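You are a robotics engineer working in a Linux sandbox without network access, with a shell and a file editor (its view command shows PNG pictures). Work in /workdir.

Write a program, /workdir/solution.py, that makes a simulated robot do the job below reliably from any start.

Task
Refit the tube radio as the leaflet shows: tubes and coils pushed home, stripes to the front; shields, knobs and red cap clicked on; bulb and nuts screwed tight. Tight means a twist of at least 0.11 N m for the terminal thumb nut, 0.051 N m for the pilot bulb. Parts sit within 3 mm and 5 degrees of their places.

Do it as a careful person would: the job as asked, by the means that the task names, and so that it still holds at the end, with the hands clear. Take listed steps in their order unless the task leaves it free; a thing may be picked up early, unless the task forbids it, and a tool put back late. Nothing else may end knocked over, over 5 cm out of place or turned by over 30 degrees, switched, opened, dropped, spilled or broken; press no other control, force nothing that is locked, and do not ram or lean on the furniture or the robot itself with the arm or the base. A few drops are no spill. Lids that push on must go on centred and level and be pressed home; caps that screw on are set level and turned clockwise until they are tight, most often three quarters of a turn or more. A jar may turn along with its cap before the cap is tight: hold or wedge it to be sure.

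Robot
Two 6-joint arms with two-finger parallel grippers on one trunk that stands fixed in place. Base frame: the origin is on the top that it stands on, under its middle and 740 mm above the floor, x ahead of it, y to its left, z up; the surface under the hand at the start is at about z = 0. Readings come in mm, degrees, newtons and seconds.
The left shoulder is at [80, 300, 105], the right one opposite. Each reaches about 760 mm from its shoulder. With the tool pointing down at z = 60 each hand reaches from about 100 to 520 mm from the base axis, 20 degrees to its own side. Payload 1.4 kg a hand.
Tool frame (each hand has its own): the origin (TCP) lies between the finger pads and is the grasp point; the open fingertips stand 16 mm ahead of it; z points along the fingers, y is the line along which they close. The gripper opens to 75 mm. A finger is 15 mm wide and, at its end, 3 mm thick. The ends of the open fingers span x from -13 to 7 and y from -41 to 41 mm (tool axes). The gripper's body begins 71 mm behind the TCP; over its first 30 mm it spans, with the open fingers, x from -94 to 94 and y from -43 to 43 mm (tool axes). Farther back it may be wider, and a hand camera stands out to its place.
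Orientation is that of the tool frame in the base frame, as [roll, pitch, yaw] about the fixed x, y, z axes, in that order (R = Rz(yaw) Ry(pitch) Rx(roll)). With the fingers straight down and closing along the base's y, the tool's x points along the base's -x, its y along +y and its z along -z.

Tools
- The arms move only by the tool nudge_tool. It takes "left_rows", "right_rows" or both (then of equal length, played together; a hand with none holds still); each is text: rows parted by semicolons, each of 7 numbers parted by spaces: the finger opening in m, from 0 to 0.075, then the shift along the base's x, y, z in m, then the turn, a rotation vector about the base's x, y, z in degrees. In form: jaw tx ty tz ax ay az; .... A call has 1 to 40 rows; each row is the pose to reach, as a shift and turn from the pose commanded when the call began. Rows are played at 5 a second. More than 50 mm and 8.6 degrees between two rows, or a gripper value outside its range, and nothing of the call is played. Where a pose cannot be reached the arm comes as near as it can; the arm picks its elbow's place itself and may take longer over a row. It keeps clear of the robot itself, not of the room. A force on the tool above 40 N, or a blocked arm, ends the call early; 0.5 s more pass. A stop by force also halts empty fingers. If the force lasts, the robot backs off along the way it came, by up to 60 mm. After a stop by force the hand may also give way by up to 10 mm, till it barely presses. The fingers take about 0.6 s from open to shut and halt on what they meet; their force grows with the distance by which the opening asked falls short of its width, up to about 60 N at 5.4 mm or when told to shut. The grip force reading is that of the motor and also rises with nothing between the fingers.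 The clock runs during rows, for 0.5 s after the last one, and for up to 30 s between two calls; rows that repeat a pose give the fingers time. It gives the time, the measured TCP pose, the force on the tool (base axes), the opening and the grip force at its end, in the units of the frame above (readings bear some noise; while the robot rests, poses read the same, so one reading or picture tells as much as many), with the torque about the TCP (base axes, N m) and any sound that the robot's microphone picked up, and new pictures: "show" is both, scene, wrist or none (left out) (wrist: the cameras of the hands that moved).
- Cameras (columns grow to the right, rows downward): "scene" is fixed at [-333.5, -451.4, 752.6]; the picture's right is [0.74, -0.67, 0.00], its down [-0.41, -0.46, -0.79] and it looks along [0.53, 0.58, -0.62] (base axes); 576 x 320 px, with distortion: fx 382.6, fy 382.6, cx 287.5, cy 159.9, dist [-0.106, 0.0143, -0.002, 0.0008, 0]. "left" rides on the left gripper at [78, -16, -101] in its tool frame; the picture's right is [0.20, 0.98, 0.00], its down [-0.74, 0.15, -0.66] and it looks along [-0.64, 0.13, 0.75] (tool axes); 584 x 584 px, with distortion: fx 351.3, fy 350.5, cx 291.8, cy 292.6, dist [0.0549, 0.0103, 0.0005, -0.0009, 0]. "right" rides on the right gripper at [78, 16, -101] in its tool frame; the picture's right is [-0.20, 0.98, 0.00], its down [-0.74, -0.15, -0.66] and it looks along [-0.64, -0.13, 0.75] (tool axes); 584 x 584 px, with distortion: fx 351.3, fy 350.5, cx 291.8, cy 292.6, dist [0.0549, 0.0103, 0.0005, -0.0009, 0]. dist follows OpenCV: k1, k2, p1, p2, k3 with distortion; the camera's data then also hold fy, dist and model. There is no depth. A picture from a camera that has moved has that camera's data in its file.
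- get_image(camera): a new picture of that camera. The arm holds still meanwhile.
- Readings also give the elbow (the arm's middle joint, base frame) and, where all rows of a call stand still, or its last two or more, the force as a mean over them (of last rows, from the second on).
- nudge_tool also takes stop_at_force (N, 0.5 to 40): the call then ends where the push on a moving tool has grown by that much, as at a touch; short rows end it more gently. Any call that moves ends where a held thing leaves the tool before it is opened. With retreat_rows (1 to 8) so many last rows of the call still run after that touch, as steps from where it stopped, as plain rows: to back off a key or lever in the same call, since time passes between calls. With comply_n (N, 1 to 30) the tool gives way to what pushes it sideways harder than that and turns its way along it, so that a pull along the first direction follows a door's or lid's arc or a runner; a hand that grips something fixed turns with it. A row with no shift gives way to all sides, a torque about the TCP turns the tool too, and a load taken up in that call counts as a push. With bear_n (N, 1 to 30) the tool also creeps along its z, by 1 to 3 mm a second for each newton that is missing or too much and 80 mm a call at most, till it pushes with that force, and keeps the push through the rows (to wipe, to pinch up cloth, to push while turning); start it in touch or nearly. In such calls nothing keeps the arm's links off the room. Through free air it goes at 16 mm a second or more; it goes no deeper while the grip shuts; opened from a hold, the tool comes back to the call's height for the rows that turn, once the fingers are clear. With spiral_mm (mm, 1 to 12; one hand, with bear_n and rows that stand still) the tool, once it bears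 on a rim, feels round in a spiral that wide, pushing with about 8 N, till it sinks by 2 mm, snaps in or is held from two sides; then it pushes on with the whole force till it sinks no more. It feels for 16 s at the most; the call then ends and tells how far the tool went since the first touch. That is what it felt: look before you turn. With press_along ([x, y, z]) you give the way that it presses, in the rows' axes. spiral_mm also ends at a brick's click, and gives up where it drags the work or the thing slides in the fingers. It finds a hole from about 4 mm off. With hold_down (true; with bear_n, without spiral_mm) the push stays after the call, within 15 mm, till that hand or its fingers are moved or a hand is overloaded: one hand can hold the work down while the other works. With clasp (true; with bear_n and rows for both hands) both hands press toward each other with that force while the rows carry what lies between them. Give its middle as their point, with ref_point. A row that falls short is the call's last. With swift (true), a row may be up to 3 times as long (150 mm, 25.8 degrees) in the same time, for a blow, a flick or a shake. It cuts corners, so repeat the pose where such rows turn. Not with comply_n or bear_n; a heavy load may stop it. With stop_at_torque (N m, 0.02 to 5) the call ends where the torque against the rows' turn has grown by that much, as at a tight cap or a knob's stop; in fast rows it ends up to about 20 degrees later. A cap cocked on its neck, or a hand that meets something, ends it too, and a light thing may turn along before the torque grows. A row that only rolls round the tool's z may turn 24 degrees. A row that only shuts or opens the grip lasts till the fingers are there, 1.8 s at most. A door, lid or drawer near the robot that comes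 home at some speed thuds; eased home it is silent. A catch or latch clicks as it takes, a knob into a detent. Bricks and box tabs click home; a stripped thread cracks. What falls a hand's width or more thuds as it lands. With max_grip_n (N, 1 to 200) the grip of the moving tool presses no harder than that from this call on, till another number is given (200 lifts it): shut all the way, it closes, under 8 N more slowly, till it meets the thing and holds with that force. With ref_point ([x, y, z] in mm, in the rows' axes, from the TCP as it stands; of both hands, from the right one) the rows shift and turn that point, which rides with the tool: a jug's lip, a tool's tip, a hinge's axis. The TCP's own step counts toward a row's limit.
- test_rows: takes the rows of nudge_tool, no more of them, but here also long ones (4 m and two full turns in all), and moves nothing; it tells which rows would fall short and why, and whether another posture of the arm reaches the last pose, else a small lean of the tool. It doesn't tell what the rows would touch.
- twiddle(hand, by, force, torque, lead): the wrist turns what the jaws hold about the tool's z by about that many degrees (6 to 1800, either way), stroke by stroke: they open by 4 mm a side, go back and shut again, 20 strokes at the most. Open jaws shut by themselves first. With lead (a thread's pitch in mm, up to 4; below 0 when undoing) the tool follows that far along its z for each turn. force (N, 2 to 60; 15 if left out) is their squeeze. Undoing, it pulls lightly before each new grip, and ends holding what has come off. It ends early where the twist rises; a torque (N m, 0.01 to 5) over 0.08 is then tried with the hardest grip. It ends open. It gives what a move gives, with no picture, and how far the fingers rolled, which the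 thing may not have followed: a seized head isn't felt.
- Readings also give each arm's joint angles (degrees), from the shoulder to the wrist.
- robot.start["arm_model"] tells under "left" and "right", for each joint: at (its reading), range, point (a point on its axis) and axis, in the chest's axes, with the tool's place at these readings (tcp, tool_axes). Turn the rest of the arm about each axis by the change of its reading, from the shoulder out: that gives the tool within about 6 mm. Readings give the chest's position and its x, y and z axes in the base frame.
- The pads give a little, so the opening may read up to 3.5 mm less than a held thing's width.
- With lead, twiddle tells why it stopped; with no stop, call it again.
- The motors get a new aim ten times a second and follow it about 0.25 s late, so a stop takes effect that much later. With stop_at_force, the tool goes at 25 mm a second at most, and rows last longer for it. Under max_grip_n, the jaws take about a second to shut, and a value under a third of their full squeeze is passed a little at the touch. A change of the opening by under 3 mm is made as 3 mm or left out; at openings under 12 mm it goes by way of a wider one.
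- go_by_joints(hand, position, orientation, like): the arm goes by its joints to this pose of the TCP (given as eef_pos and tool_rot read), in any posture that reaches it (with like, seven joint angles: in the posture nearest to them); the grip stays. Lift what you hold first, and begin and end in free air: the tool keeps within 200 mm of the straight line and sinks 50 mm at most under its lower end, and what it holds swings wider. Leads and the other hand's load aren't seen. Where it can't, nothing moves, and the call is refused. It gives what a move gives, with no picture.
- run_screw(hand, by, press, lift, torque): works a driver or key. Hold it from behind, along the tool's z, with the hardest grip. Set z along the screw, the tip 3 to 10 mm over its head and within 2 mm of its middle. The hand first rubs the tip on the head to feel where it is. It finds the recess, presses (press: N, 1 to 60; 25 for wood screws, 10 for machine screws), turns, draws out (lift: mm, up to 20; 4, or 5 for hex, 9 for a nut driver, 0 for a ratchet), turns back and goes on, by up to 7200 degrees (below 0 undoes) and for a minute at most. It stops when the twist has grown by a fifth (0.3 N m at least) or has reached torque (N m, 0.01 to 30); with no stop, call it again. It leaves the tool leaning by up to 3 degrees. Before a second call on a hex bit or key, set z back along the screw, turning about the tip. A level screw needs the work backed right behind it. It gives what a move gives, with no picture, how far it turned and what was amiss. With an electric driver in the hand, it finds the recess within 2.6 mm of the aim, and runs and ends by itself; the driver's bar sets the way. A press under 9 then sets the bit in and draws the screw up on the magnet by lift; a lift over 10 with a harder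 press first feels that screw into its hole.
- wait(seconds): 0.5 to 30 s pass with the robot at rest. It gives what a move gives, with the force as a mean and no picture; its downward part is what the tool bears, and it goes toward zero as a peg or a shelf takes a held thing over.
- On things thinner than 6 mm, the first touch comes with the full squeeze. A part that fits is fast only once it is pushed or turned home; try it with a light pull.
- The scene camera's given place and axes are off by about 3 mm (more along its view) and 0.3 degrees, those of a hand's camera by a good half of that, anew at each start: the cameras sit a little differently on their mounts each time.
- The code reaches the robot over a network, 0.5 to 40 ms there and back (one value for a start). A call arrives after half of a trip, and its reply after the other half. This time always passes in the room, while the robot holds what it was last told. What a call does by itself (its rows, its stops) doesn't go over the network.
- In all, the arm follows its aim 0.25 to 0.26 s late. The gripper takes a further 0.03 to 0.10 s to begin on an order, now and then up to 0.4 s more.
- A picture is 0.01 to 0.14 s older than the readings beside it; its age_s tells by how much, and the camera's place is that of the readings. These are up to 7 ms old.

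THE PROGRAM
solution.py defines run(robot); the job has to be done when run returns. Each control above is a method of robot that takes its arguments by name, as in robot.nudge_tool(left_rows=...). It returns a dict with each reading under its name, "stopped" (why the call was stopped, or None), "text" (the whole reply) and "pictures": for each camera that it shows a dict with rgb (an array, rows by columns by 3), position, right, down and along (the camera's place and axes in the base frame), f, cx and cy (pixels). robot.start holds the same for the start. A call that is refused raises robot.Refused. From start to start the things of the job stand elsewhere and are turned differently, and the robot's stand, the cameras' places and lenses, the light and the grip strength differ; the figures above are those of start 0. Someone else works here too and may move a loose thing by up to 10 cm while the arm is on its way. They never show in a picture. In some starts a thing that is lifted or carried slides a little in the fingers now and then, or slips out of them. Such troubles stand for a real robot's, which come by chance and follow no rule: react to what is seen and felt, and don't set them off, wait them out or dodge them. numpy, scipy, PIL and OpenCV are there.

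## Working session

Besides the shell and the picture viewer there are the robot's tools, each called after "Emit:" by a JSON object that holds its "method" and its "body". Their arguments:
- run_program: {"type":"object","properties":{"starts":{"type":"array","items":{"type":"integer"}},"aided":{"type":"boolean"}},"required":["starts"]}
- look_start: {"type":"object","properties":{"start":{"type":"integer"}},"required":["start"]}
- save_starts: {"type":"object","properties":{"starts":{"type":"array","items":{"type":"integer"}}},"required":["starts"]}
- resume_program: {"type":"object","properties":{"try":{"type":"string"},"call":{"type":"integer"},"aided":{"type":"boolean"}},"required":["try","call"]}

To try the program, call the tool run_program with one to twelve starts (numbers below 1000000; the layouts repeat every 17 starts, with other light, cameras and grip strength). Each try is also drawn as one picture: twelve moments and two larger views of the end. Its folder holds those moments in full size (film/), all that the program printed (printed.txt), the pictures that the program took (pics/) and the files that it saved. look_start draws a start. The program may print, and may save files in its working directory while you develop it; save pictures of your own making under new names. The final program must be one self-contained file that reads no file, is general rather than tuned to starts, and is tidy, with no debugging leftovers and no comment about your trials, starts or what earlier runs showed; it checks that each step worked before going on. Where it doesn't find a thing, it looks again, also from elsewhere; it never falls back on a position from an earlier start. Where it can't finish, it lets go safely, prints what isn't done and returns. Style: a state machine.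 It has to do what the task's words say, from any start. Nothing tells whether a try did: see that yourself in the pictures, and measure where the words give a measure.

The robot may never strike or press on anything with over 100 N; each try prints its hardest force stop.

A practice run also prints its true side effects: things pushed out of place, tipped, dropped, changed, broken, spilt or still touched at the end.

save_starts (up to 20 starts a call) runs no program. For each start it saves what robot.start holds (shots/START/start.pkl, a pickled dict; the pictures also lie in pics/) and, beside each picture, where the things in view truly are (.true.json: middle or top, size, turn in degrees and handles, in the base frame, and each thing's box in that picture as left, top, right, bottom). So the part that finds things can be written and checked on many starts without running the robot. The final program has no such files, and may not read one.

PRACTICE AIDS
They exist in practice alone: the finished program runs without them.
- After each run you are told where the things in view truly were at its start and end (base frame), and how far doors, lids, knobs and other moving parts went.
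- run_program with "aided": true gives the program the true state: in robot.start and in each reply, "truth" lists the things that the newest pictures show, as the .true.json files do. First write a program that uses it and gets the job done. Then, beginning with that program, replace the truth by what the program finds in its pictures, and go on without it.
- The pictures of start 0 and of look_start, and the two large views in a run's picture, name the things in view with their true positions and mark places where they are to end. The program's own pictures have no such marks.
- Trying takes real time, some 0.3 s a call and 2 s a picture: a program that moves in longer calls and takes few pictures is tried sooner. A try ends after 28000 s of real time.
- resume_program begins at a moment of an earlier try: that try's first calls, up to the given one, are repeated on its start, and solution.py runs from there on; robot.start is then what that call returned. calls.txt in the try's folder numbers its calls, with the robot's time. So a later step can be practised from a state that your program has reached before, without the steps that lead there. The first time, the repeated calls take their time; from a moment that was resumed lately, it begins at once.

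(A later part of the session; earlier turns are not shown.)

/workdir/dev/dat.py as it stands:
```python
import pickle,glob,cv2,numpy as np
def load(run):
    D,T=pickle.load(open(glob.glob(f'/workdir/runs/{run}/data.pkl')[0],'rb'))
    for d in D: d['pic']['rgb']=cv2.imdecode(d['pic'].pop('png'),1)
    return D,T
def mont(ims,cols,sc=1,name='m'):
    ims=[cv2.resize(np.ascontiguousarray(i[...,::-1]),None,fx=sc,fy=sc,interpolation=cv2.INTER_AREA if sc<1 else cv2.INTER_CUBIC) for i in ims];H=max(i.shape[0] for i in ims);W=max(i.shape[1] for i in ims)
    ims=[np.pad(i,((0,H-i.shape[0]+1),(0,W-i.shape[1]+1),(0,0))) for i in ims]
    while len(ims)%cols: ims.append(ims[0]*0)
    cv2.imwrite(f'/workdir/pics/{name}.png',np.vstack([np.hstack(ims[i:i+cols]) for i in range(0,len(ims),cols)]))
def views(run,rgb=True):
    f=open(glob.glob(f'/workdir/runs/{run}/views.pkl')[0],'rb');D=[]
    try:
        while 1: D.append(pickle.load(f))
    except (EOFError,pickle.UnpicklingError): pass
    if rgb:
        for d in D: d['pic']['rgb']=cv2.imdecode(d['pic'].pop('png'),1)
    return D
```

```bash
cd /workdir/src; cat 80_handling* 90_job*
```

```text
# ---------------------------------------------------------------------------------- handling

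class Grip:
    """One part in one hand, from the approach to the release."""

    def __init__(self, bench, part, arm, hold):
        self.bench, self.part, self.kind, self.arm = bench, part, part.kind, arm
        self.origin = self.target = part.frame
        self.planned = self.anchor = self.hold = hold  # anchor: as it was taken, or last slipped

    @property
    def frame(self):
        """Where the held part is."""
        return self.arm.tool @ inverse(self.hold)

    @property
    def height(self):
        return self.frame[2, 3] - self.target[2, 3]

    @property
    def holding(self):
        return self.arm.jaw == 0 and self.arm.width > 0.8 * self.kind.radius

    @property
    def clicked(self):
        return 'snap' in self.arm.heard or 'click' in self.arm.heard

    def over(self, height):
        """The tool's pose with the part this high over its target."""
        return shifted(self.target, height * UP) @ self.hold

    def hover(self, rise=0.0):
        return hovering(self.over(0), self.kind.extent(self.target)[1] + rise)

    # Picking up.

    def refit(self, spread, reaches):
        """Correct the place of the part at rest by a picture from this hand; gives its sureness."""
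        part, view = self.part, self.arm.look()
        blocks = self.bench.blocks(None, part)
        part.frame = match_part(self.kind, part.frame, [view], spread, reaches, blocks).frame
        if self.kind.stripe and not part.step:
            self.bench.views.append(view)
            part.frame, part.stripe_seen = find_stripe(self.kind, part.frame, self.bench.views, blocks)
        self.origin = self.target = part.frame
        return sureness(self.kind, part.frame, [view], blocks)

    def approach(self):
        """Hover over the part; False if it lies otherwise than planned."""
        arm, planned = self.arm, self.target
        arm.jaw = self.kind.opening
        self.bench.go(arm, arm.model.joints(self.hover()))
        if self.refit(on_table(3, 2 * self.part.lying), (12, 8, 4, 2)) < 0.18 and not self.part.step:
            raise Trouble(f'the {self.kind.name} does not show under the hand')
        change = twist_between(planned, self.target)
        return length(change[:3]) < 6 and length(change[3:]) < 10

    def take(self):
        arm = self.arm
        arm.trim = np.maximum(self.hover()[2, 3] - arm.tool[2, 3], 0) * UP
        arm.settle(self.hover(-10), tries=1)
        if length(arm.settle(self.over(0))) > 3:
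            raise Trouble(f'the fingers do not get round the {self.kind.name}')
        self.refit(on_table(1.5, 2 * self.part.lying, 0.5), (6, 3, 2))
        self.close()

    def close(self):
        """Shut the fingers, which draws the part to their middle and squares it."""
        arm = self.arm
        pinch = pose(self.hold[2, 3] * UP)
        held = inverse(arm.tool) @ self.target @ pinch
        arm.set_jaw(0, max_grip_n=200)
        if not 1.3 * self.kind.radius < arm.width < 2 * self.kind.radius + 3:
            arm.set_jaw(self.kind.opening)
            raise Trouble(f'the fingers missed the {self.kind.name}')
        square = np.degrees(np.cross(held[:3, 2], unit(held[:3, 2] * (1, 0, 1))))
        self.anchor = self.hold = pinch @ inverse(twisted(held, np.r_[0, -held[1, 3], 0, square]))
        arm.heard = ''

    def lift(self):
        self.arm.load = moved_spheres(inverse(self.hold), self.kind.spheres())
        self.arm.glide(self.over(15), 30)
        self.arm.glide(self.hover())
        self.measure(self.arm.look())

    def play_in_fingers(self, slide, swing):
        """The spread of a part that may slide and swing between the pads."""
        tool = self.arm.tool
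        turns = tool[:3, :3] * (0.6, swing, 0.6)
        lever = placed(self.frame, self.kind.middle) - tool[:3, 3]
        return np.block([[tool[:3, :3] * (slide, 0.5, slide), np.radians(np.cross(turns.T, lever).T)],
                         [np.zeros((3, 3)), turns]])

    def measure(self, view):
        """Find how the part sits in the fingers."""
        kind, tool = self.kind, self.arm.tool
        if not self.holding:
            raise Trouble(f'the {kind.name} has slipped out of the fingers')
        blocks = self.bench.blocks(None, self.part)
        frame = tool @ inverse(self.anchor)
        match = match_part(kind, frame, [view], self.play_in_fingers(0.7, 1.5), (6, 4, 2), blocks)
        wide = self.play_in_fingers(4, 8)
        slipped = max((match_part(kind, frame, [view], wide, (10, 6, 3, 2), blocks, wide[:, ::2] @ slip)
                       for slip in itertools.product((-1.2, 0, 1.2), repeat=3)), key=lambda other: other.found)
        if slipped.found > 1.25 * match.found + 3 and slipped.share > match.share + 0.12:
            match, self.anchor = slipped, inverse(slipped.frame) @ tool
        frame = match.frame
        if kind.stripe:
            turned_frame, shows = find_stripe(kind, frame, [view], blocks)
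            if shows:
                self.anchor = inverse(turned_frame) @ frame @ self.anchor
                frame, self.part.stripe_seen = turned_frame, True
        self.hold, self.part.frame = inverse(frame) @ tool, frame
        self.arm.load = moved_spheres(inverse(self.hold), kind.spheres())
        return match

    # Carrying and setting down.

    def carry(self, target, rise=0.0):
        arm, kind = self.arm, self.kind
        cost = access_costs(arm, (target @ self.hold)[None], kind.extent(target)[1] + rise, kind.opening,
                            self.bench.blocks(arm, self.part), 3)
        if target is not self.origin and not np.isfinite(cost[0]):
            raise Trouble(f'the {kind.name} sits awkwardly in the fingers')
        self.target = target
        self.bench.go(arm, arm.model.joints(self.hover(rise)), self.part)

    def line_up(self, height, within=0.45):
        return self.arm.settle(self.over(height), placed(inverse(self.hold), -self.kind.pins * UP), within)

    def set_down(self):
        self.measure(self.arm.look())
        over_holder = gaps_at(self.target[:3, 3], self.bench.holders) < 3
        self.line_up(5 + self.kind.pins * over_holder, 0.8)
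        self.arm.glide(self.over(-3), 15)

    def rise(self, rise=0.0):
        """Go straight up if the hand is down at its target."""
        tool, hover = self.arm.tool, self.hover(rise)
        if length((tool - hover)[:2, 3]) < 30 and tool[2, 3] < hover[2, 3] - 3:
            self.arm.glide(shifted(tool, (hover - tool)[2, 3] * UP))
            self.arm.hang_free()

    def release(self):
        arm = self.arm
        if self.holding:
            with suppress(Trouble):
                arm.glide(arm.tool)
            self.part.frame = self.target
        arm.set_jaw(self.kind.opening)
        arm.load = arm.load[:0]
        self.rise()

    def abandon(self):
        """Lower what is still in the hand till it rests on something, and let go."""
        if self.holding:
            lowest = self.kind.extent(self.frame)[0]
            self.arm.send(line(self.arm.aim, shifted(self.arm.aim, -lowest * UP), 40), stop_at_force=12)
            self.target = self.frame
            self.release()

    # Fitting.

    def sight(self, home):
        """Measure the part and the plate in one picture."""
        view = self.arm.look()
        self.measure(view)
        self.target = self.bench.as_seen(view, home)

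    def feel(self, height, reach):
        """Stir the part's foot on its socket in a widening spiral."""
        offsets = ring(np.linspace(0, reach, 9 * reach + 10), 0, 40 * np.arange(9 * reach + 10))
        foot = placed(self.frame, -self.kind.pins * UP)
        self.arm.play([self.arm.aim_for(shifted(self.over(height), offset), 0.15 * offset, foot)
                       for offset in offsets])

    def push(self, force):
        self.arm.glide(self.over(self.height), 20, -force * UP, self.frame[:3, 3])

    def ease(self):
        """Take the load off, so that the arm reads true."""
        for force in (3, 1):
            self.push(force)

    def insert(self, home):
        """Get the part started in its socket."""
        kind, arm = self.kind, self.arm
        gap = kind.entry - kind.seat
        self.sight(home)
        if kind.stripe and not self.part.stripe_seen:
            raise Trouble(f'the stripe of the {kind.name} does not show')
        if kind.clear > kind.entry:
            self.line_up(kind.clear - kind.seat + 5, 1)
        arm.heard, give = '', 0.05 + 1.2 * flex(arm.hand, self.over(gap), home[:3, 3])
        for reach in (0, 1, 2, 0, 2, 3, 4, 5):
            arm.glide(self.over(gap + 12))
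            self.sight(home)
            self.line_up(gap + 3)
            arm.glide(self.over(gap - 4), 20)
            if reach:
                self.feel(gap - 4, reach)
            for force in (5, 8, 11, 14):
                self.push(force)
                if self.clicked or self.height < gap - 3.5 - give * force:
                    return
            self.ease()
        raise Trouble(f'the {kind.name} does not go into its place')

    def press(self):
        """Push harder and harder till the part clicks; whether it did."""
        for force in range(8, 37, 4):
            self.push(force)
            if self.clicked:
                break
        self.ease()
        return self.clicked

    def turning_range(self):
        """The least and the greatest turn of the hand about the part from where it is."""
        turns = np.arange(-240, 241, 8)
        joints = self.arm.model.joints(self.target @ pose(axes=rot(2, turns)) @ self.hold)
        free = joint_room(joints) > 3
        blocks = self.bench.blocks(self.arm, self.part)
        free[free] = self.arm.room(joints[free], blocks, self.kind.opening)[0] > 3
        blocked = np.r_[turns[~free], -248, 248]
        return blocked[blocked < 0].max() + 8, blocked[blocked > 0].min() - 8

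    def screw(self):
        """Turn the part clockwise, stroke by stroke; whether it got tight."""
        kind, arm, level, stops = self.kind, self.arm, self.height, 0
        height, depth = kind.grips[0]
        self.hold = pose((height + depth) * UP, rot(2, heading(-self.hold[:3, 0])) @ FINGERS_DOWN)
        least, most = self.turning_range()

        def turn():
            middle = (least + most) / 2
            return middle + wrapped(heading((self.frame @ inverse(self.target))[:3, 0]) - middle)

        def tools(turns):
            return shifted(self.target, level * UP) @ pose(axes=rot(2, turns)) @ self.hold

        def stroke_to(end, step, force):
            turns = np.linspace(turn(), end, int(abs(end - turn()) / step) + 2)[1:]
            return [arm.aim_for(tool, -force * UP) for tool in tools(turns)]

        for _ in range(6 + 4000 // max(most - least, 60)):
            arm.set_jaw(kind.opening)
            arm.play(stroke_to(most, 18, 0), swift=True)
            arm.settle(tools(most), within=0.9, tries=3)
            seen = match_part(kind, shifted(self.target, level * UP), [arm.look()], on_table(0.3, 0, 2), (8, 4, 2))
            level = np.clip(seen.frame[2, 3] - self.target[2, 3], -0.5, kind.entry - kind.seat)
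            arm.set_jaw(0, max_grip_n=round(4000 * kind.twist / kind.radius))
            if not self.holding:
                raise Trouble(f'the {kind.name} is no longer between the fingers')
            reason = arm.send(stroke_to(least, 4 if stops else 7, 3), stop_at_torque=1.5 * kind.twist)
            stops = stops + 1 if 'torque' in reason and most - turn() < 35 else 0
            if stops == 2:
                return True
        return False
# ------------------------------------------------------------------------- the state machine

State = Enum('State', 'SURVEY CHOOSE SEARCH INSPECT PLAN PICK SET_DOWN INSERT FASTEN CHECK '
                      'RECOVER FINISH DONE')


class Job:
    """Each state is a method that gives the next state; a Trouble leads to RECOVER."""
    MOST_TROUBLES, MOST_MOVES = 10, 24  # for one step

    def __init__(self, robot):
        self.robot, self.bench = robot, Bench(robot)
        self.done, self.troubles, self.moves = [], Counter(), Counter()
        self.shunned, self.lost_at = [], []
        self.step = self.part = self.grip = self.goal = None
        self.to_socket = False

    @property
    def kind(self):
        return self.step[0]

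    @property
    def home(self):
        return self.bench.chassis @ pose((*self.step[1], self.kind.seat))

    def run(self):
        state = State.SURVEY
        while state is not State.DONE:
            try:
                state = getattr(self, state.name.lower())()
            except (Trouble, self.robot.Refused) as trouble:
                print(f'{state.name}: {trouble}.')
                self.troubles[self.step] += 1
                state = State.RECOVER if self.troubles[self.step] <= self.MOST_TROUBLES else State.FINISH

    def survey(self):
        bench = self.bench
        if bench.chassis is None:
            bench.find_radio()
        for arm in bench.arms:
            bench.calibrate(arm)
        bench.measure_table(25)
        bench.explore()
        bench.seek(list(bench.missing()), [bench.chassis[:3, 3]], 16)
        return State.CHOOSE

    def choose(self):
        """The next step of the leaflet; where the order is free, awkward parts come last."""
        def candidates(step):
            wanted = sum(other[0] is step[0] for other in STEPS if other not in self.done)
            return [part for part in self.bench.parts if part.step is step] or self.bench.loose(step[0])[:wanted]

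        groups = [[step for step in group if step not in self.done] for group in LEAFLET]
        if not any(groups):
            return State.FINISH
        self.step = min(next(filter(None, groups)),
                        key=lambda step: (self.troubles[step] // 2, any(part.lying for part in candidates(step))))
        parts = candidates(self.step)
        if not parts:
            return State.SEARCH
        self.part = parts[self.troubles[self.step] // 2 % len(parts)]
        return State.PLAN if self.part.step else State.INSPECT

    def lose(self, place):
        """Strike the part off the list and look round its last place."""
        print(f'The {self.kind.name} is not where it was.')
        self.bench.parts = [part for part in self.bench.parts if part is not self.part]
        self.lost_at.append(place * (1, 1, 0))
        self.bench.views = []
        for side in (-1, 1):
            self.bench.look_at(self.lost_at[-1] + 20 * UP, np.array([0, 0.3 * side, 1]), (280, 330))
        self.bench.take_stock(place, 170)
        return State.SEARCH

    def search(self):
        bench, places = self.bench, self.lost_at or [self.bench.chassis[:3, 3]]
        if not bench.seek([self.kind], places, 12):
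            bench.views = []
            bench.explore()
            if not bench.seek([self.kind], places, 20):
                self.troubles[self.step] += 4
                raise Trouble(f'the {self.kind.name} is not to be found')
        return State.CHOOSE

    def inspect(self):
        self.moves[self.step] += 1
        if self.moves[self.step] > self.MOST_MOVES:
            return State.FINISH
        part = self.bench.inspect(self.part)
        if part is None:
            return self.lose(self.part.middle)
        self.part = part
        if self.kind.stripe:
            self.bench.seek_stripe(part)
        return State.PLAN

    def plan(self):
        self.moves[self.step] += 1
        if self.moves[self.step] > self.MOST_MOVES:
            return State.FINISH
        planner = Planner(self.bench, self.part, self.home, self.shunned)
        cost, arm, hold, self.goal, self.to_socket = planner.next_move()
        if not np.isfinite(cost):
            raise Trouble(f'no hand gets at the {self.kind.name}')
        self.grip = Grip(self.bench, self.part, arm, hold)
        return State.PICK

    def pick(self):
        if not self.grip.approach():
            return State.PLAN
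        self.grip.take()
        if self.part.step:
            self.grip.target = shifted(self.grip.target, (self.home - self.grip.target)[2, 3] * UP)
            return State.FASTEN
        self.grip.lift()
        return State.INSERT if self.to_socket else State.SET_DOWN

    def set_down(self):
        self.grip.carry(self.goal)
        self.grip.set_down()
        self.grip.release()
        self.grip = None
        return State.INSPECT

    def insert(self):
        grip = self.grip
        grip.carry(self.goal, self.kind.rise)
        grip.insert(self.goal)
        self.part.step = self.step
        if self.kind.pins or grip.clicked or fastening_costs(grip.arm, self.kind, self.goal, grip.planned) <= REGRIP:
            return State.FASTEN
        grip.ease()
        grip.release()
        return State.CHECK

    def fasten(self):
        if self.kind.twist:
            self.grip.ease()
        self.part.fast |= self.grip.screw() if self.kind.twist else self.grip.press()
        self.part.fastenings += 1
        self.grip.release()
        return State.CHECK

    def check(self):
        """A part is done when it is fast and the pictures do not show it standing out, or when,
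        after the hardest push, they show it all the way down."""
        bench, part, heights = self.bench, self.part, []
        bench.views, self.grip = [self.grip.arm.look()], None
        for side in (0, -1, 1):
            view = bench.look_at(part.middle, np.array([-1, side, 1.2]), part=part) if side else bench.views[0]
            heights += [height for height in [view and bench.gauge(part, self.home, view)] if height is not None]
            if heights and (part.fast and min(heights) < 2.5 or not part.fastenings):
                break
        pressed_home = part.fastenings and not self.kind.twist and heights and np.median(heights) < 1
        if pressed_home or part.fast and (len(heights) < 2 or min(heights) < 2.5):
            part.frame = self.home
            self.done.append(self.step)
            self.shunned, self.lost_at = [], []
            return State.CHOOSE
        if not heights:
            return self.lose(part.middle)
        part.frame = shifted(self.home, np.median(heights) * UP)
        return State.PLAN

    def let_go(self):
        """Put a carried part back, open the hand and take it clear."""
        grip = self.grip
        if grip.holding and len(grip.arm.load) and not self.part.step:
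            grip.rise(self.kind.rise * self.to_socket)
            grip.carry(grip.origin)
            grip.set_down()
        grip.release()

    def recover(self):
        grip = self.grip
        if grip is None:
            return State.CHOOSE if self.step else State.SURVEY
        dropped, place = len(grip.arm.load) and not grip.holding, grip.frame[:3, 3]
        if not dropped:
            self.shunned.append(grip.over(0))
        self.let_go()
        if self.part.step:
            return State.CHECK
        self.grip = None
        return self.lose(place) if dropped else State.CHOOSE

    def finish(self):
        failures = Trouble, self.robot.Refused
        if self.grip:
            with suppress(*failures):
                self.let_go()
            with suppress(*failures):
                self.grip.abandon()
        for arm in self.bench.arms:
            with suppress(*failures):
                self.bench.park(arm)
        left = [step[0].name for step in STEPS if step not in self.done]
        print('Not done: ' + ', '.join(left) + '.' if left else 'The radio is refitted.')
        return State.DONE


def run(robot):
    Job(robot).run()
```

```bash
cd /workdir/dev; cat build.py ed.py hook.py kk.py hook3.py off.py v1.py
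```

```text
import glob,sys
src='\n\n'.join(open(f).read() for f in sorted(glob.glob('/workdir/src/*.py')))
open('/workdir/dev/sol.py','w').write(src)
if len(sys.argv)>1:
    extra=[] if sys.argv[1]=='final' else sys.argv[1:]
    open('/workdir/solution.py','w').write(src+''.join('\n\n'+open('/workdir/dev/'+e+'.py').read() for e in extra))
import glob
def _f(f): return glob.glob(f'/workdir/src/{f}*')[0] if str(f).isdigit() else '/workdir/'+f
def sub(f,a,b,c=1):
    f=_f(f);s=open(f).read(); assert a in s,(f,a); open(f,'w').write(s.replace(a,b,c))
def between(f,a,z,b):
    f=_f(f);s=open(f).read(); i=s.index(a); j=s.index(z,i) if z else len(s); open(f,'w').write(s[:i]+b+s[j:])
import pickle, time, os
np.set_printoptions(precision=1, suppress=True, linewidth=170)
cv2.setNumThreads(0)
F = open('log.txt', 'w'); PICS = open('views.pkl', 'wb'); TR = {}; TAG = ['']; NV = [0]
def pr(*a): print(*a, file=F, flush=True)
_look = Arm.look
def look(a):
    v = _look(a); r = a.reply; p = dict(r['pictures'][a.hand]); v.truth = r.get('truth') or []
    for t in v.truth: TR[t['name'], tuple(t['centre'])] = t
    p['png'] = cv2.imencode('.png', p.pop('rgb'))[1]
    pickle.dump(dict(tag=TAG[0], hand=a.hand, joints=a.joints.copy(), width=a.width, pic=p, truth=v.truth, mount=a.model.given_mount, values=a.model.values, gains=a.gains, clock=r['clock']), PICS); PICS.flush()
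    v.number = NV[0]; NV[0] += 1
    return v
Arm.look = look
K = {k.name: k for k, _ in STEPS}; K['terminal thumb nut'] = NUT; K['red bulb cap'] = CAP
WW = [np.eye(4)]; JOB = [None]; T0 = time.time()
def f1(x): return re.sub(r' +', ' ', np.array2string(np.asarray(x, float), precision=1, suppress_small=True, separator=' ')).replace('[ ', '[').replace(' ]', ']')
def after(cls, name):
    def deco(g):
        f = getattr(cls, name)
        def w(s, *a, **k):
            pre = (s.hold.copy(), s.target.copy(), s.anchor.copy()) if hasattr(s, 'hold') else None; r = f(s, *a, **k); g(s, r, pre, *a, **k); return r
        setattr(cls, name, w)
    return deco
def clock(): return round(max(a.reply['clock'] for a in JOB[0].bench.arms))
LASTV = [None]
@after(Arm, 'look')
def _(a, v, pre): LASTV[0] = v
def truth_of(kind, frame):
    t = [t for t in LASTV[0].truth if K.get(t['name']) is kind]
    if not t: return ''
    m = placed(frame, kind.middle); t = min(t, key=lambda t: length(placed(WW[0], t['centre'])-m))
    return f"T{f1(placed(WW[0], t['centre'])-m)} y{t['yaw']:.0f}/{wrapped(heading(frame[:3,0])-90):.0f} t{t['tilt']}/{angle_between(frame[:3,2],UP):.0f}"
HELD = open('held.pkl', 'wb')
def keep(k, F): pickle.dump((LASTV[0].number, k.name, F), HELD); HELD.flush()
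@after(Grip, 'measure')
def _(g, m, pre, v):
    pr('  meas', v.number, f1(twist_between(inverse(pre[0]), inverse(g.hold))), f'{m.share:.2f}/{m.found:.0f}', truth_of(g.kind, g.frame), 'SLIP'*bool(length((inverse(pre[2])-inverse(g.anchor))[:3, 3]) > .01)); keep(g.kind, g.frame)
@after(Grip, 'refit')
def _(g, s, pre, *a): pr('  refit', LASTV[0].number, f1(twist_between(pre[1], g.target)), f'{s:.2f}', g.part.stripe_seen, truth_of(g.kind, g.target)); keep(g.kind, g.target)
@after(Grip, 'line_up')
def _(g, r, pre, *a): pr('  line', f1(r), 'trim', f1(g.arm.trim), clock())
@after(Grip, 'sight')
def _(g, r, pre, home): pr('  plate', f1(twist_between(home, g.target)))
@after(Grip, 'push')
def _(g, r, pre, f): pr('   push', f, f1(twist_between(g.target, g.frame)[:5]), f1(g.arm.force), g.arm.heard)
@after(Grip, 'feel')
def _(g, r, pre, h, reach): pr('  feel', reach, f1(twist_between(g.target, g.frame)[:3]))
@after(Grip, 'close')
def _(g, r, pre, *a): pr('  close', f1(twist_between(inverse(pre[0]), inverse(g.hold))), g.arm.width, 'trim', f1(g.arm.trim))
@after(Arm, 'send')
def _(a, r, pre, aims, **k):
    if 'stop_at_torque' in k: g = JOB[0].grip; pr('   stroke', LASTV[0].number, len(aims), f'h {g.height:.1f} w {a.width}', a.torque.tolist(), r[:18], truth_of(g.kind, g.target))
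    elif r: pr('  STOP', a.hand, r[:200], f1(a.joints), f1(a.force))
    if a.reply.get('heard'): pr('  heard', a.reply['heard'])
@after(Arm, 'refused_leg')
def _(a, r, pre, w):
    if r is not None: pr('  refused', a.hand, f1(w[r]), f1(w[r+1]))
@after(Bench, 'gauge')
def _(b, r, pre, p, home, v): pr('  gauge', v.number, r and round(r, 1), truth_of(p.kind, home)); keep(p.kind, shifted(home, (r or 0)*UP))
@after(Bench, 'look_at')
def _(b, v, pre, t, *a, **k): pr('   look', f1(t), v and (v.number, v.model.hand, f1(v.eye-t)))
@after(Bench, 'inspect')
def _(b, p, pre, old):
    pr('  insp', LASTV[0].number, f'{old.sureness:.2f}', p and (round(float(p.sureness), 2), f1(p.middle-old.middle), truth_of(p.kind, p.frame))); keep(old.kind, (p or old).frame)
@after(Bench, 'seek_stripe')
def _(b, r, pre, p): pr('  stripe', LASTV[0].number, p.stripe_seen, truth_of(p.kind, p.frame))
@after(Bench, 'find_radio')
def _(b, r, pre):
    T = pickle.load(open('/workdir/dev/LAY.pkl', 'rb'))[int(os.getcwd().split('start')[1]) % 17]
    c = [t['centre'] for t in T if t['name'] == 'radio chassis'][0]; WW[0] = b.chassis@inverse(pose((c[0]+2, c[1], 50))); WW.append(T)
OLD = [[]]
@after(Bench, 'take_stock')
def _(b, r, pre, *a):
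    def err(p): return min([length(placed(WW[0], t['centre'])-p.middle) for t in WW[1] if K.get(t['name']) is p.kind])
    def name(p): return ''.join(w[:3] for w in p.kind.name.split())+f'{p.sureness*100:.0f}'+(f'!{f1(p.middle.round())}' if err(p) > 9 else '')+'^'*bool(p.frame[2, 2] < -.7)
    pr('  stock', *['+'+name(p) for p in b.parts if p not in OLD[0]], *['-'+name(p) for p in OLD[0] if p not in b.parts], 'missing', [k.name for k in b.missing()]); OLD[0] = list(b.parts)
class Pk(pickle.Pickler):
    def persistent_id(s, o):
        if isinstance(o, tuple) and len(o) == 2 and isinstance(o[0], Kind): return f'STEPS[{STEPS.index(o)}]'
        if isinstance(o, Kind): return f'K[{o.name!r}]'
        if o is JOB[0].robot: return 'ROBOT'
        if isinstance(o, View): return 'None'
        if isinstance(o, type) and globals().get(o.__name__) is o: return o.__name__
NS = [0]
def wrap_state(name):
    f = getattr(Job, name)
    def w(j):
        JOB[0] = j; TAG[0] = name; t = time.process_time()
        if name in ('choose', 'plan'):
            NS[0] += 1; os.makedirs('st', exist_ok=True)
            for a in j.bench.arms: a.reply = {k: v for k, v in a.reply.items() if k != 'pictures'}
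            with open(f'st/{NS[0]}.pkl', 'wb') as o: Pk(o).dump((j, WW))
        pr(f' {name.upper()}', f's{NS[0]}'*(name in ('choose', 'plan')), max(a.reply['clock'] for a in j.bench.arms), f'real {time.time()-T0:.0f} cpu {t:.0f}')
        try: r = f(j)
        except Exception as e: pr('TROUBLE', name, j.step and j.kind.name, repr(e)[:200]); raise
        if name == 'plan' and j.grip: h = j.grip.hold; pr('MOVE', j.kind.name, clock(), f'cost {COST[0]:.1f}', j.grip.arm.hand, 'pitch', round(np.degrees(np.arctan2(-h[2, 0], -h[2, 2]))), f1(j.part.middle), '->', f1(j.goal[:3, 3]), j.to_socket, f'cpu {time.process_time()-t:.1f}')
        if name == 'check' and r is State.CHOOSE: pr('DONE', len(j.done), j.kind.name, clock(), j.part.fast, truth_of(j.kind, j.home))
        if name == 'survey': b = j.bench; pickle.dump((b.chassis, {a.hand: (a.model.values, a.model.covariance) for a in b.arms}, []), open('cal.pkl', 'wb')); pr('stand', f1((b.stand-WW[0])[:2, 3]), 'clutter', [(f1(c.frame[:2, 3]), f1(c.half[:2])) for c in b.clutter], 'leaflet', f1(b.fixtures[-1].half), 'holders', [f1(h.half[:2]) for h in b.holders])
        return r
    setattr(Job, name, w)
for s_ in State:
    if s_.name != 'DONE': wrap_state(s_.name.lower())
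COST = [0]
@after(Planner, 'next_move')
def _(p, r, pre): COST[0] = r[0]
def load_job(path, robot):
    class U(pickle.Unpickler):
        def persistent_load(s, i): return robot if i == 'ROBOT' else eval(i)
    j, w = U(open(path, 'rb')).load(); WW[:] = w; j.bench.views = []; JOB[0] = j
    return j
from t6 import *
import fake,sol
def bench_of(run,keep=None):
    n=int(run.split('start')[1]);b=Bench(fake.Fake(0));C,M,_=pickle.load(open(f'/workdir/runs/{run}/cal.pkl','rb'));b.chassis=C
    b.views=loadv(run,True,keep or (lambda i,d:d['tag'] in ('sweep','plate','survey')))
    for a in b.arms: a.model.values,a.model.covariance=M[a.hand]
    leaflet = C @ pose((178, 0, -PLATE_HEIGHT), rot(1, 20));b.fixtures=[*chassis_blocks(C),Block(leaflet, (0, -340, 0), (100, 340, 300))]
    b.look_at=lambda *a,**k:None;b.measure_table(25)
    return b
def names(b,T,W):
    def err(p): return min([(length(placed(F,p.kind.middle)-p.middle)+angle_between(F[:3,2],p.frame[:3,2])/3) for x in T if K.get(x['name']) is p.kind for F in tframes(x,W)])
    return ' '.join(''.join(w[:2] for w in p.kind.name.split())+f'{p.sureness*100:.0f}'+(f'!{err(p):.0f}{p.middle.round()}'.replace(' ','') if err(p)>9 else '') for p in b.parts if err(p)>9 or p.sureness<.5)
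def box(im,b,col,Y0,st=3.5):
    P=placed(b.frame,np.array([[1,1,-1],[1,-1,-1],[-1,-1,-1],[-1,1,-1]])*b.half);cv2.polylines(im,[np.int32(np.c_[(Y0-P[:,1])/st,(800-P[:,0])/st]*16)],True,col,1,cv2.LINE_AA,4)
if __name__=='__main__':
    ims=[]
    for run in [(RUNS+['021_start22'])[int(i)] if i.isdigit() else i for i in sys.argv[2:]]:
        C,T,W=world(run);b=bench_of(run);t=time.time();b.explore();print(run,round(time.time()-t),(b.stand-W)[:2,3],b.fixtures[-1].half[1],[k.name for k in b.missing()],names(b,T,W),flush=True)
        Y0=C[1,3]+740;m=mosaic(b.views,3.5,(-80,800),(Y0-1480,Y0))
        for x in b.blocks(None,*b.parts): box(m,x,(255,0,255) if x in b.clutter else (255,255,0),Y0)
        for p in b.parts: cv2.circle(m,(int((Y0-p.middle[1])/3.5),int((800-p.middle[0])/3.5)),7,(0,255,255),1)
        ims.append(m)
    mont(ims,3,name=sys.argv[1])
from t6 import *
def held(run):
    f=open(f'/workdir/runs/{run}/held.pkl','rb');H={}
    try:
        while 1: n,k,F=pickle.load(f);H[n]=K[k],F
    except EOFError: return H
if __name__=='__main__':
    ims=[];size=int(os.environ.get('S',260))
    for a in sys.argv[1:]:
        run,ns=a.split(':');run=run.replace('_','_start');ns=[int(n) for n in ns.split(',')];H=held(run)
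        for v in loadv(run,False,lambda i,d:i in ns):
            if v.number in H and not os.environ.get('FULL'): im=crop(v,*H[v.number],size,zoom=float(os.environ.get('Z',1.5)))
            else: im=cv2.resize(v.rgb[::-1,::-1],(size,size),interpolation=cv2.INTER_AREA)
            cv2.putText(im,f'{run[9:]}:{v.number}',(2,12),0,.45,(255,255,0));ims.append(im)
    mont(ims,int(os.environ.get('C',5)))
```

```bash
cd /workdir/dev; cat t6.py fake.py p1.py; ls ../runs/021_start22 | head -20; head -c 3000 ../runs/021_start22/log.txt; df -h /workdir | tail -1; du -sh ../runs; free -m; nproc
```

```text
from sol import *
from dat import *
import os,time,sys
np.set_printoptions(precision=1,suppress=True,linewidth=190)
def loadv(run,final=True,keep=None):
    D=views(run,False);M={}
    V=[]
    for i,d in enumerate(D):
        if keep and not keep(i,d): continue
        h=d['hand'];last=[x for x in D if x['hand']==h][-1];m=Calibration(h,d['mount']);m.values=(last if final else d)['values']
        d['pic']['rgb']=cv2.imdecode(d['pic'].pop('png'),1)
        v=View(d['pic'],m,d['joints'],d['width'],last['gains']);v.tag=d['tag'];v.truth=d['truth'];v.gains=last['gains'];v.number=i;v.clock=d['clock'];V.append(v)
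    return V
def mosaic(V,step=2.5,x=(-250,800),y=(-1100,1100),z=0):
    X,Y=np.mgrid[x[1]:x[0]:-step,y[1]:y[0]:-step];P=np.dstack([X,Y,X*0+z]);out=np.zeros(X.shape+(3,),np.uint8);best=np.full(X.shape,1e9)
    for v in V:
        p=v.project(P);d=length(P-v.eye)/v.eye[2];ok=(v.classes_at(p)>0)&(d<best)
        out[ok]=np.clip(cv2.remap(v.rgb,np.float32(p),None,1)*v.gains,0,255)[ok];best[ok]=d[ok]
    return out
LAY=pickle.load(open('/workdir/dev/LAY.pkl','rb'))
def world(run):
    C=pickle.load(open(f'/workdir/runs/{run}/cal.pkl','rb'))[0];T=LAY[int(run.split('start')[1])%17];c=[t['centre'] for t in T if t['name']=='radio chassis'][0]
    return C,T,C@inverse(pose((c[0]+2,c[1],50)))
def poly(im,v,P,col=(0,255,255),closed=True): cv2.polylines(im,[np.int32(v.project(P)*16)],closed,col,1,cv2.LINE_AA,4)
K={k.name:k for k,_ in STEPS};K['terminal thumb nut']=NUT;K['red bulb cap']=CAP
RUNS=['014_start18','014_start19','014_start22','014_start25','015_start40','015_start44','015_start46','015_start47','015_start48','015_start49','015_start50']
def tframes(t,W):
    k=K[t['name']];c=np.array(t['centre'])
    if t['tilt']<45: return [W@pose((c[0],c[1],t['foot_top_z'][0]+k.pins),rot(2,t['yaw']+90))]
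    return [W@pose((c[0],c[1],0),rot(2,t['yaw']+a))@k.rests[1] for a in ((90,270) if k.pins else (180,))]
def eye(F,v): return placed(inverse(F),v.eye)
def cont(k): return lambda F,v:k.contour(eye(F,v))
def seeing(V,k,F,far=420,blocks=()):
    P=placed(F,np.concatenate([ring(k.radius,z,np.arange(0,360,60)) for z in (2,k.height)]))
    return sorted([v for v in V if (v.classes_at(v.project(P))>0).all() and length(v.eye-F[:3,3])<far and in_sight(P,v.eye,blocks).all()],key=lambda v:length(v.eye-F[:3,3]))
def crop(v,k,F,size=220,draw=True,c=None,zoom=1.25):
    m=placed(F,k.middle);p=v.project(m);s=size/(np.hypot(k.radius*2,k.height)*zoom*351/((m-v.eye)@v.camera[:3,2]))
    A=np.array([[-s,0,size/2+s*p[0]],[0,-s,size/2+s*p[1]]]);im=cv2.warpAffine((255*(v.rgb*v.gains/255).clip(0,1)**.8).astype(np.uint8),A,(size,size),flags=cv2.INTER_CUBIC)
    if draw:
        for q in v.project(placed(F,(c or cont(k))(F,v)[0]))@A[:,:2].T+A[:,2]: cv2.circle(im,tuple(np.int32(q*16).tolist()),10,(0,255,255),-1,cv2.LINE_AA,4)
    return im
def profile(v,k,F,size=430,draw=True):
    e=eye(F,v);a=heading(e)+90;H=max(k.height+k.pins,2*k.radius)+8;s=size/H
    Z,R=np.mgrid[0:size,0:int((2*k.radius+10)*s)];z=k.height+4-Z/s;r=R/s-k.radius-5
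    im=cv2.remap((255*(v.rgb/255)**.7).astype(np.uint8),np.float32(v.project(placed(F,ring(r,z,a)))),None,cv2.INTER_CUBIC)
    for q in range(-10,int(k.height)+4,10 if H>45 else 5): y=int((k.height+4-q)*s);im[y:y+1,::8]=(255,255,0);cv2.putText(im,str(q),(0,y-1),0,.35,(255,255,0))
    for q in range(-20,21,10 if H>45 else 5):
        x=int((q+k.radius+5)*s)
        if x>=0: im[::8,x:x+1]=(255,255,0)
    if draw:
        P=cont(k)(F,v)[0];n=ring(1,0,a-90);P=e+(P-e)*(-(e@n)/((P-e)@n))[:,None]
        for p in P: cv2.circle(im,(int((p@ring(1,0,a)+k.radius+5)*s*16),int((k.height+4-p[2])*s*16)),12,(0,255,255),-1,cv2.LINE_AA,4)
    return im
import pickle,sys,runpy,time,os,numpy as np
from scipy.spatial.transform import Rotation as Ro
sys.path.insert(0,'/workdir/dev');import lay
class Fake:
    class Refused(Exception): pass
    def __init__(s,n):
        s.start=pickle.load(open(f'/workdir/shots/{n}/start.pkl','rb'));s.start['truth']=lay.things(n);s.r=dict(s.start);s.r['stopped']=None
    def nudge_tool(s,**k):
        r=s.r=dict(s.r)
        for h in ('left','right'):
            if h+'_rows' in k:
                a=np.array([[float(v) for v in x.split()] for x in k[h+'_rows'].split(';')]);m=3 if k.get('swift') else 1
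                b=np.r_[a[:1]*0,a];R=Ro.from_rotvec(b[:,4:],degrees=True)
                assert len(a)<=40 and np.linalg.norm(np.diff(b[:,1:4],axis=0),axis=1).max()<.05*m and np.degrees((R[1:]*R[:-1].inv()).magnitude().max())<8.6*m
                r[h+'_eef_pos']=np.array(r[h+'_eef_pos'])+a[-1,1:4]*1000;r[h+'_tool_rot']=(R[-1]*Ro.from_euler('xyz',r[h+'_tool_rot'],degrees=True)).as_euler('xyz',degrees=True);r[h+'_width']=a[-1,0]*1000;r['clock']+=.5+.2*len(a)
        return r
if __name__=='__main__':
    os.makedirs('/tmp/f',exist_ok=True);os.chdir('/tmp/f');t=time.time();runpy.run_path('/workdir/solution.py')['run'](Fake(int(sys.argv[1])));print('cpu',time.time()-t)
import sys,time,pickle,lay,fake
from sol import *
np.set_printoptions(precision=0,suppress=True,linewidth=190)
K={k.name:k for k,_ in STEPS};K['terminal thumb nut']=NUT;K['red bulb cap']=CAP
def tframe(t):
    k=K[t['name']];c=np.array(t['centre'])
    if t['tilt']<45: return pose((c[0],c[1],t['foot_top_z'][0]+k.pins),rot(2,t['yaw']+90))
    return pose((c[0],c[1],0),rot(2,t['yaw']+180))@k.rests[1]
class B:
    def __init__(s,n):
        T=pickle.load(open('LAY.pkl','rb'))[n];r=fake.Fake(n);s.arms=[Arm(r,h) for h in SHOULDER]
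        s.parts=[Part(K[t['name']],tframe(t),True) for t in T if t['name'] in K]
        c=[t['centre'] for t in T if t['name']=='radio chassis'][0];s.C=pose((c[0]+2,c[1],50))
        s.fixed=stand_blocks([(60,300,0),(60,-300,0)])+chassis_blocks(s.C)+[Block(s.C@pose((190,10,-50),rot(1,20)),(0,-235,0),(100,235,300))]
        s.fixed+=[column(pose((c[0]+305,c[1]-560,0)),65,0,165),column(pose((c[0]+290,c[1]+600,0)),55,0,180)]
        for t in T:
            if 'holder' in t['name']: h=np.array(t['size'])/2;s.fixed.append(Block(pose(t['centre'],rot(2,t['yaw'])),-h,h))
        s.fixed+=[Block(pose(),(120,c[1]+715,-500),(2000,2000,1500)),Block(pose(),(120,-2000,-500),(2000,c[1]-715,1500))]
        for a in s.arms: a.joints=a.parked=a.raised([a.side*(60 if a.side*c[1]>-200 else 20),0,0,0,0,0])
    def blocks(s,arm,without=None):
        return s.fixed+[p.block() for p in s.parts if p is not without]+[b for a in s.arms if arm and a is not arm for b in a.blocks()]
if __name__=='__main__':
  for n in map(int,sys.argv[1:]):
    try: b=B(n)
    except IndexError: print(n,'no chassis');continue
    out=[];t0=time.time()
    for k,xy in STEPS:
        home=b.C@pose((*xy,k.seat));c=[p for p in b.parts if p.kind is k and not p.fitted]
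        if not c: out.append(k.name[:3]+':?');b.parts.append(Part(k,home,fitted=True));continue
        p=min(c,key=lambda p:length(p.middle-home[:3,3]));o=k.name.split()[-1][:4]+':'
        for i in range(5):
            cost,a,h,F,sock=Planner(b,p,home).next_move()
            if not np.isfinite(cost): o+=f'FAIL{p.middle}';break
            pit=np.degrees(np.arctan2(-h[2,0],-h[2,2]));o+=f'{a.hand[0].upper()}{pit:.0f}'+(f'[{cost:.0f}]' if i==0 and cost>3 else '')
            a.jaw=a.width=k.opening
            def go(T,bl,tag):
                global o
                j=a.model.joints(T) if T.shape==(4,4) else T
                try: a.route(j,bl)
                except Trouble: o+=' NOROUTE'+tag
                a.joints=j
            go(hovering(p.frame@h,k.extent(p.frame)[1]),b.blocks(a),'1')
            if not p.in_socket:
                a.load=moved_spheres(inverse(h),k.spheres());a.width=2*k.radius
                go(hovering(F@h,k.extent(F)[1]+sock*max(0,k.clear-35)),b.blocks(a,p),'2');a.load=np.zeros((0,4))
            p.frame=F;go(a.parked,b.blocks(a),'3')
            if sock and (p.in_socket or k.pins or fastening_costs(k,h)<REGRIP): break
            p.in_socket=sock;o+='>' if sock else ('^' if F[2,2]>.7 else '_')
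        p.frame=home;p.fitted=True;out.append(o)
    print(n,b.C[:2,3],f'{time.time()-t0:.0f}s',' '.join(out),flush=True)
cal.pkl
calls.txt
film
film.png
held.pkl
log.txt
pics
printed.txt
solution.py
st
views.pkl
 SURVEY  0.0 real 0 cpu 0
  refused left [20.1 -8.9 10.1 -6.5 -46.1 41.7] [-62.1 -14.5 15.8 -6.5 30.5 -49.4]
  refused left [20.1 -8.9 10.1 -6.5 -46.1 41.7] [-73. -8.8 25.3 -9.7 45.9 -40.6]
  refused left [29.7 -8.7 26.3 -6.5 -59.4 28.7] [-62.1 -14.5 15.8 -6.5 30.5 -49.4]
  refused left [20.1 -8.9 10.1 -6.5 -46.1 41.7] [-73. -1.8 15.3 -9.7 45.9 -40.6]
  refused left [42.6 -9.3 24.4 -7.1 -45.2 38.6] [-62.1 -14.5 15.8 -6.5 30.5 -49.4]
  refused left [28.4 -10.7 10.3 -27.7 -57.8 42.7] [-62.1 -14.5 15.8 -6.5 30.5 -49.4]
  refused left [20.1 -8.9 10.1 -6.5 -46.1 41.7] [-63.9 -12.5 8.4 -28.1 40.4 -37.3]
  refused left [32.5 -17.2 16.9 -6.5 -42.7 44.] [-62.1 -14.5 15.8 -6.5 30.5 -49.4]
  refused left [32.5 -17.2 16.9 -6.5 -42.7 44.] [-73. -8.8 25.3 -9.7 45.9 -40.6]
  refused left [42.6 -2.3 14.4 -7.1 -45.2 38.6] [-62.1 -14.5 15.8 -6.5 30.5 -49.4]
  refused left [20.1 -8.9 10.1 -6.5 -46.1 41.7] [-73. -16.8 25.3 -9.7 45.9 -40.6]
  refused left [19.3 -17.3 -0.5 -21.8 -51.8 33.9] [-68.9 0.8 18.3 -6.5 37.9 -35.4]
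  refused left [-64.9 -20.5 22.9 -35.5 40.3 -20.] [-73. -1.8 25.3 -9.7 45.9 -40.6]
  refused left [46.7 0.3 17.4 -6.5 -53.2 43.9] [-62.1 -14.5 15.8 -6.5 30.5 -49.4]
  refused left [32.5 -17.2 16.9 -6.5 -42.7 44.] [-73. -1.8 15.3 -9.7 45.9 -40.6]
  refused left [29.7 -8.7 26.3 -6.5 -59.4 28.7] [-63.9 -12.5 8.4 -28.1 40.4 -37.3]
  refused left [42.6 -9.3 24.4 -7.1 -45.2 38.6] [-63.9 -12.5 8.4 -28.1 40.4 -37.3]
  refused left [42.6 -2.3 24.4 -7.1 -45.2 38.6] [-66.8 -16. -3.3 -6.5 22.7 -44.2]
  refused left [19.3 -17.3 -0.5 -21.8 -51.8 33.9] [-62.1 -14.5 15.8 -6.5 30.5 -49.4]
  refused left [28.4 -10.7 10.3 -27.7 -57.8 42.7] [-73. -1.8 15.3 -9.7 45.9 -40.6]
  refused left [32.5 -17.2 16.9 -6.5 -42.7 44.] [-63.9 -12.5 8.4 -28.1 40.4 -37.3]
  refused left [39.7 -13.1 5.8 -17.3 -45.4 16.4] [-68.9 0.8 18.3 -6.5 37.9 -35.4]
  refused left [42.6 -17.3 24.4 -7.1 -45.2 38.6] [-62.1 -14.5 15.8 -6.5 30.5 -49.4]
  refused left [36. -16.1 32. -6.5 -60.3 61.3] [-62.1 -14.5 15.8 -6.5 30.5 -49.4]
  refused left [42.6 -2.3 14.4 -7.1 -45.2 38.6] [-63.9 -12.5 8.4 -28.1 40.4 -37.3]
  refused left [20.1 -8.9 10.1 -6.5 -46.1 41.7] [-73. -6.8 5.3 -9.7 45.9 -40.6]
  refused left [19.3 -17.3 -0.5 -21.8 -51.8 33.9] [-73. -8.8 25.3 -9.7 45.9 -40.6]
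  refused left [-71.4 -22. -1.1 -37.7 52. -25.8] [-73. -1.8 25.3 -9.7 45.9 -40.6]
  refused left [43.8 -16.1 29.7 -6.5 -51.7 44.1] [-62.1 -14.5 15.8 -6.5 30.5 -49.4]
  refused left [46.7 0.3 17.4 -6.5 -53.2 43.9] [-63.9 -12.5 8.4 -28.1 40.4 -37.3]
  refused left [37.9 -6.1 8.8 -19.4 -64.5 49.6] [-62.1 -14.5 15.8 -6.5 30.5 -49.4]
  refused left [28.4 -10.7 10.3 -27.7 -57.8 42.7] [-63.9 -12.5 8.4 -28.1 40.4 -37.3]
  refused left [39.7 -13.1 5.8 -17.3 -45.4 16.4] [-62.1 -14.5 15.8 -6.5 30.5 -49.4]
  refused left [32.5 -17.2 16.9 -6.5 -42.7 44.] [-73. -16.8 25.3 -9.7 45.9 -40.6]
  refused left [42.6 -7.3 4.4 -7.1 -45.2 38.6] [-68.9 0.8 18.3 -6.5 37.9 -35.4]
  refused left [20.1 -8.9 10.1 -6.5 -46.1 41.7] [-83.1 -16.7 17.8 -6.5 48.5 -35.3]/dev/vda        252G  3.4G   78G   5% /
1.7G	../runs
               total        used        free      shared  buff/cache   available
Mem:            3984         350        3230          13         629        3634
Swap:              0           0           0
2
```

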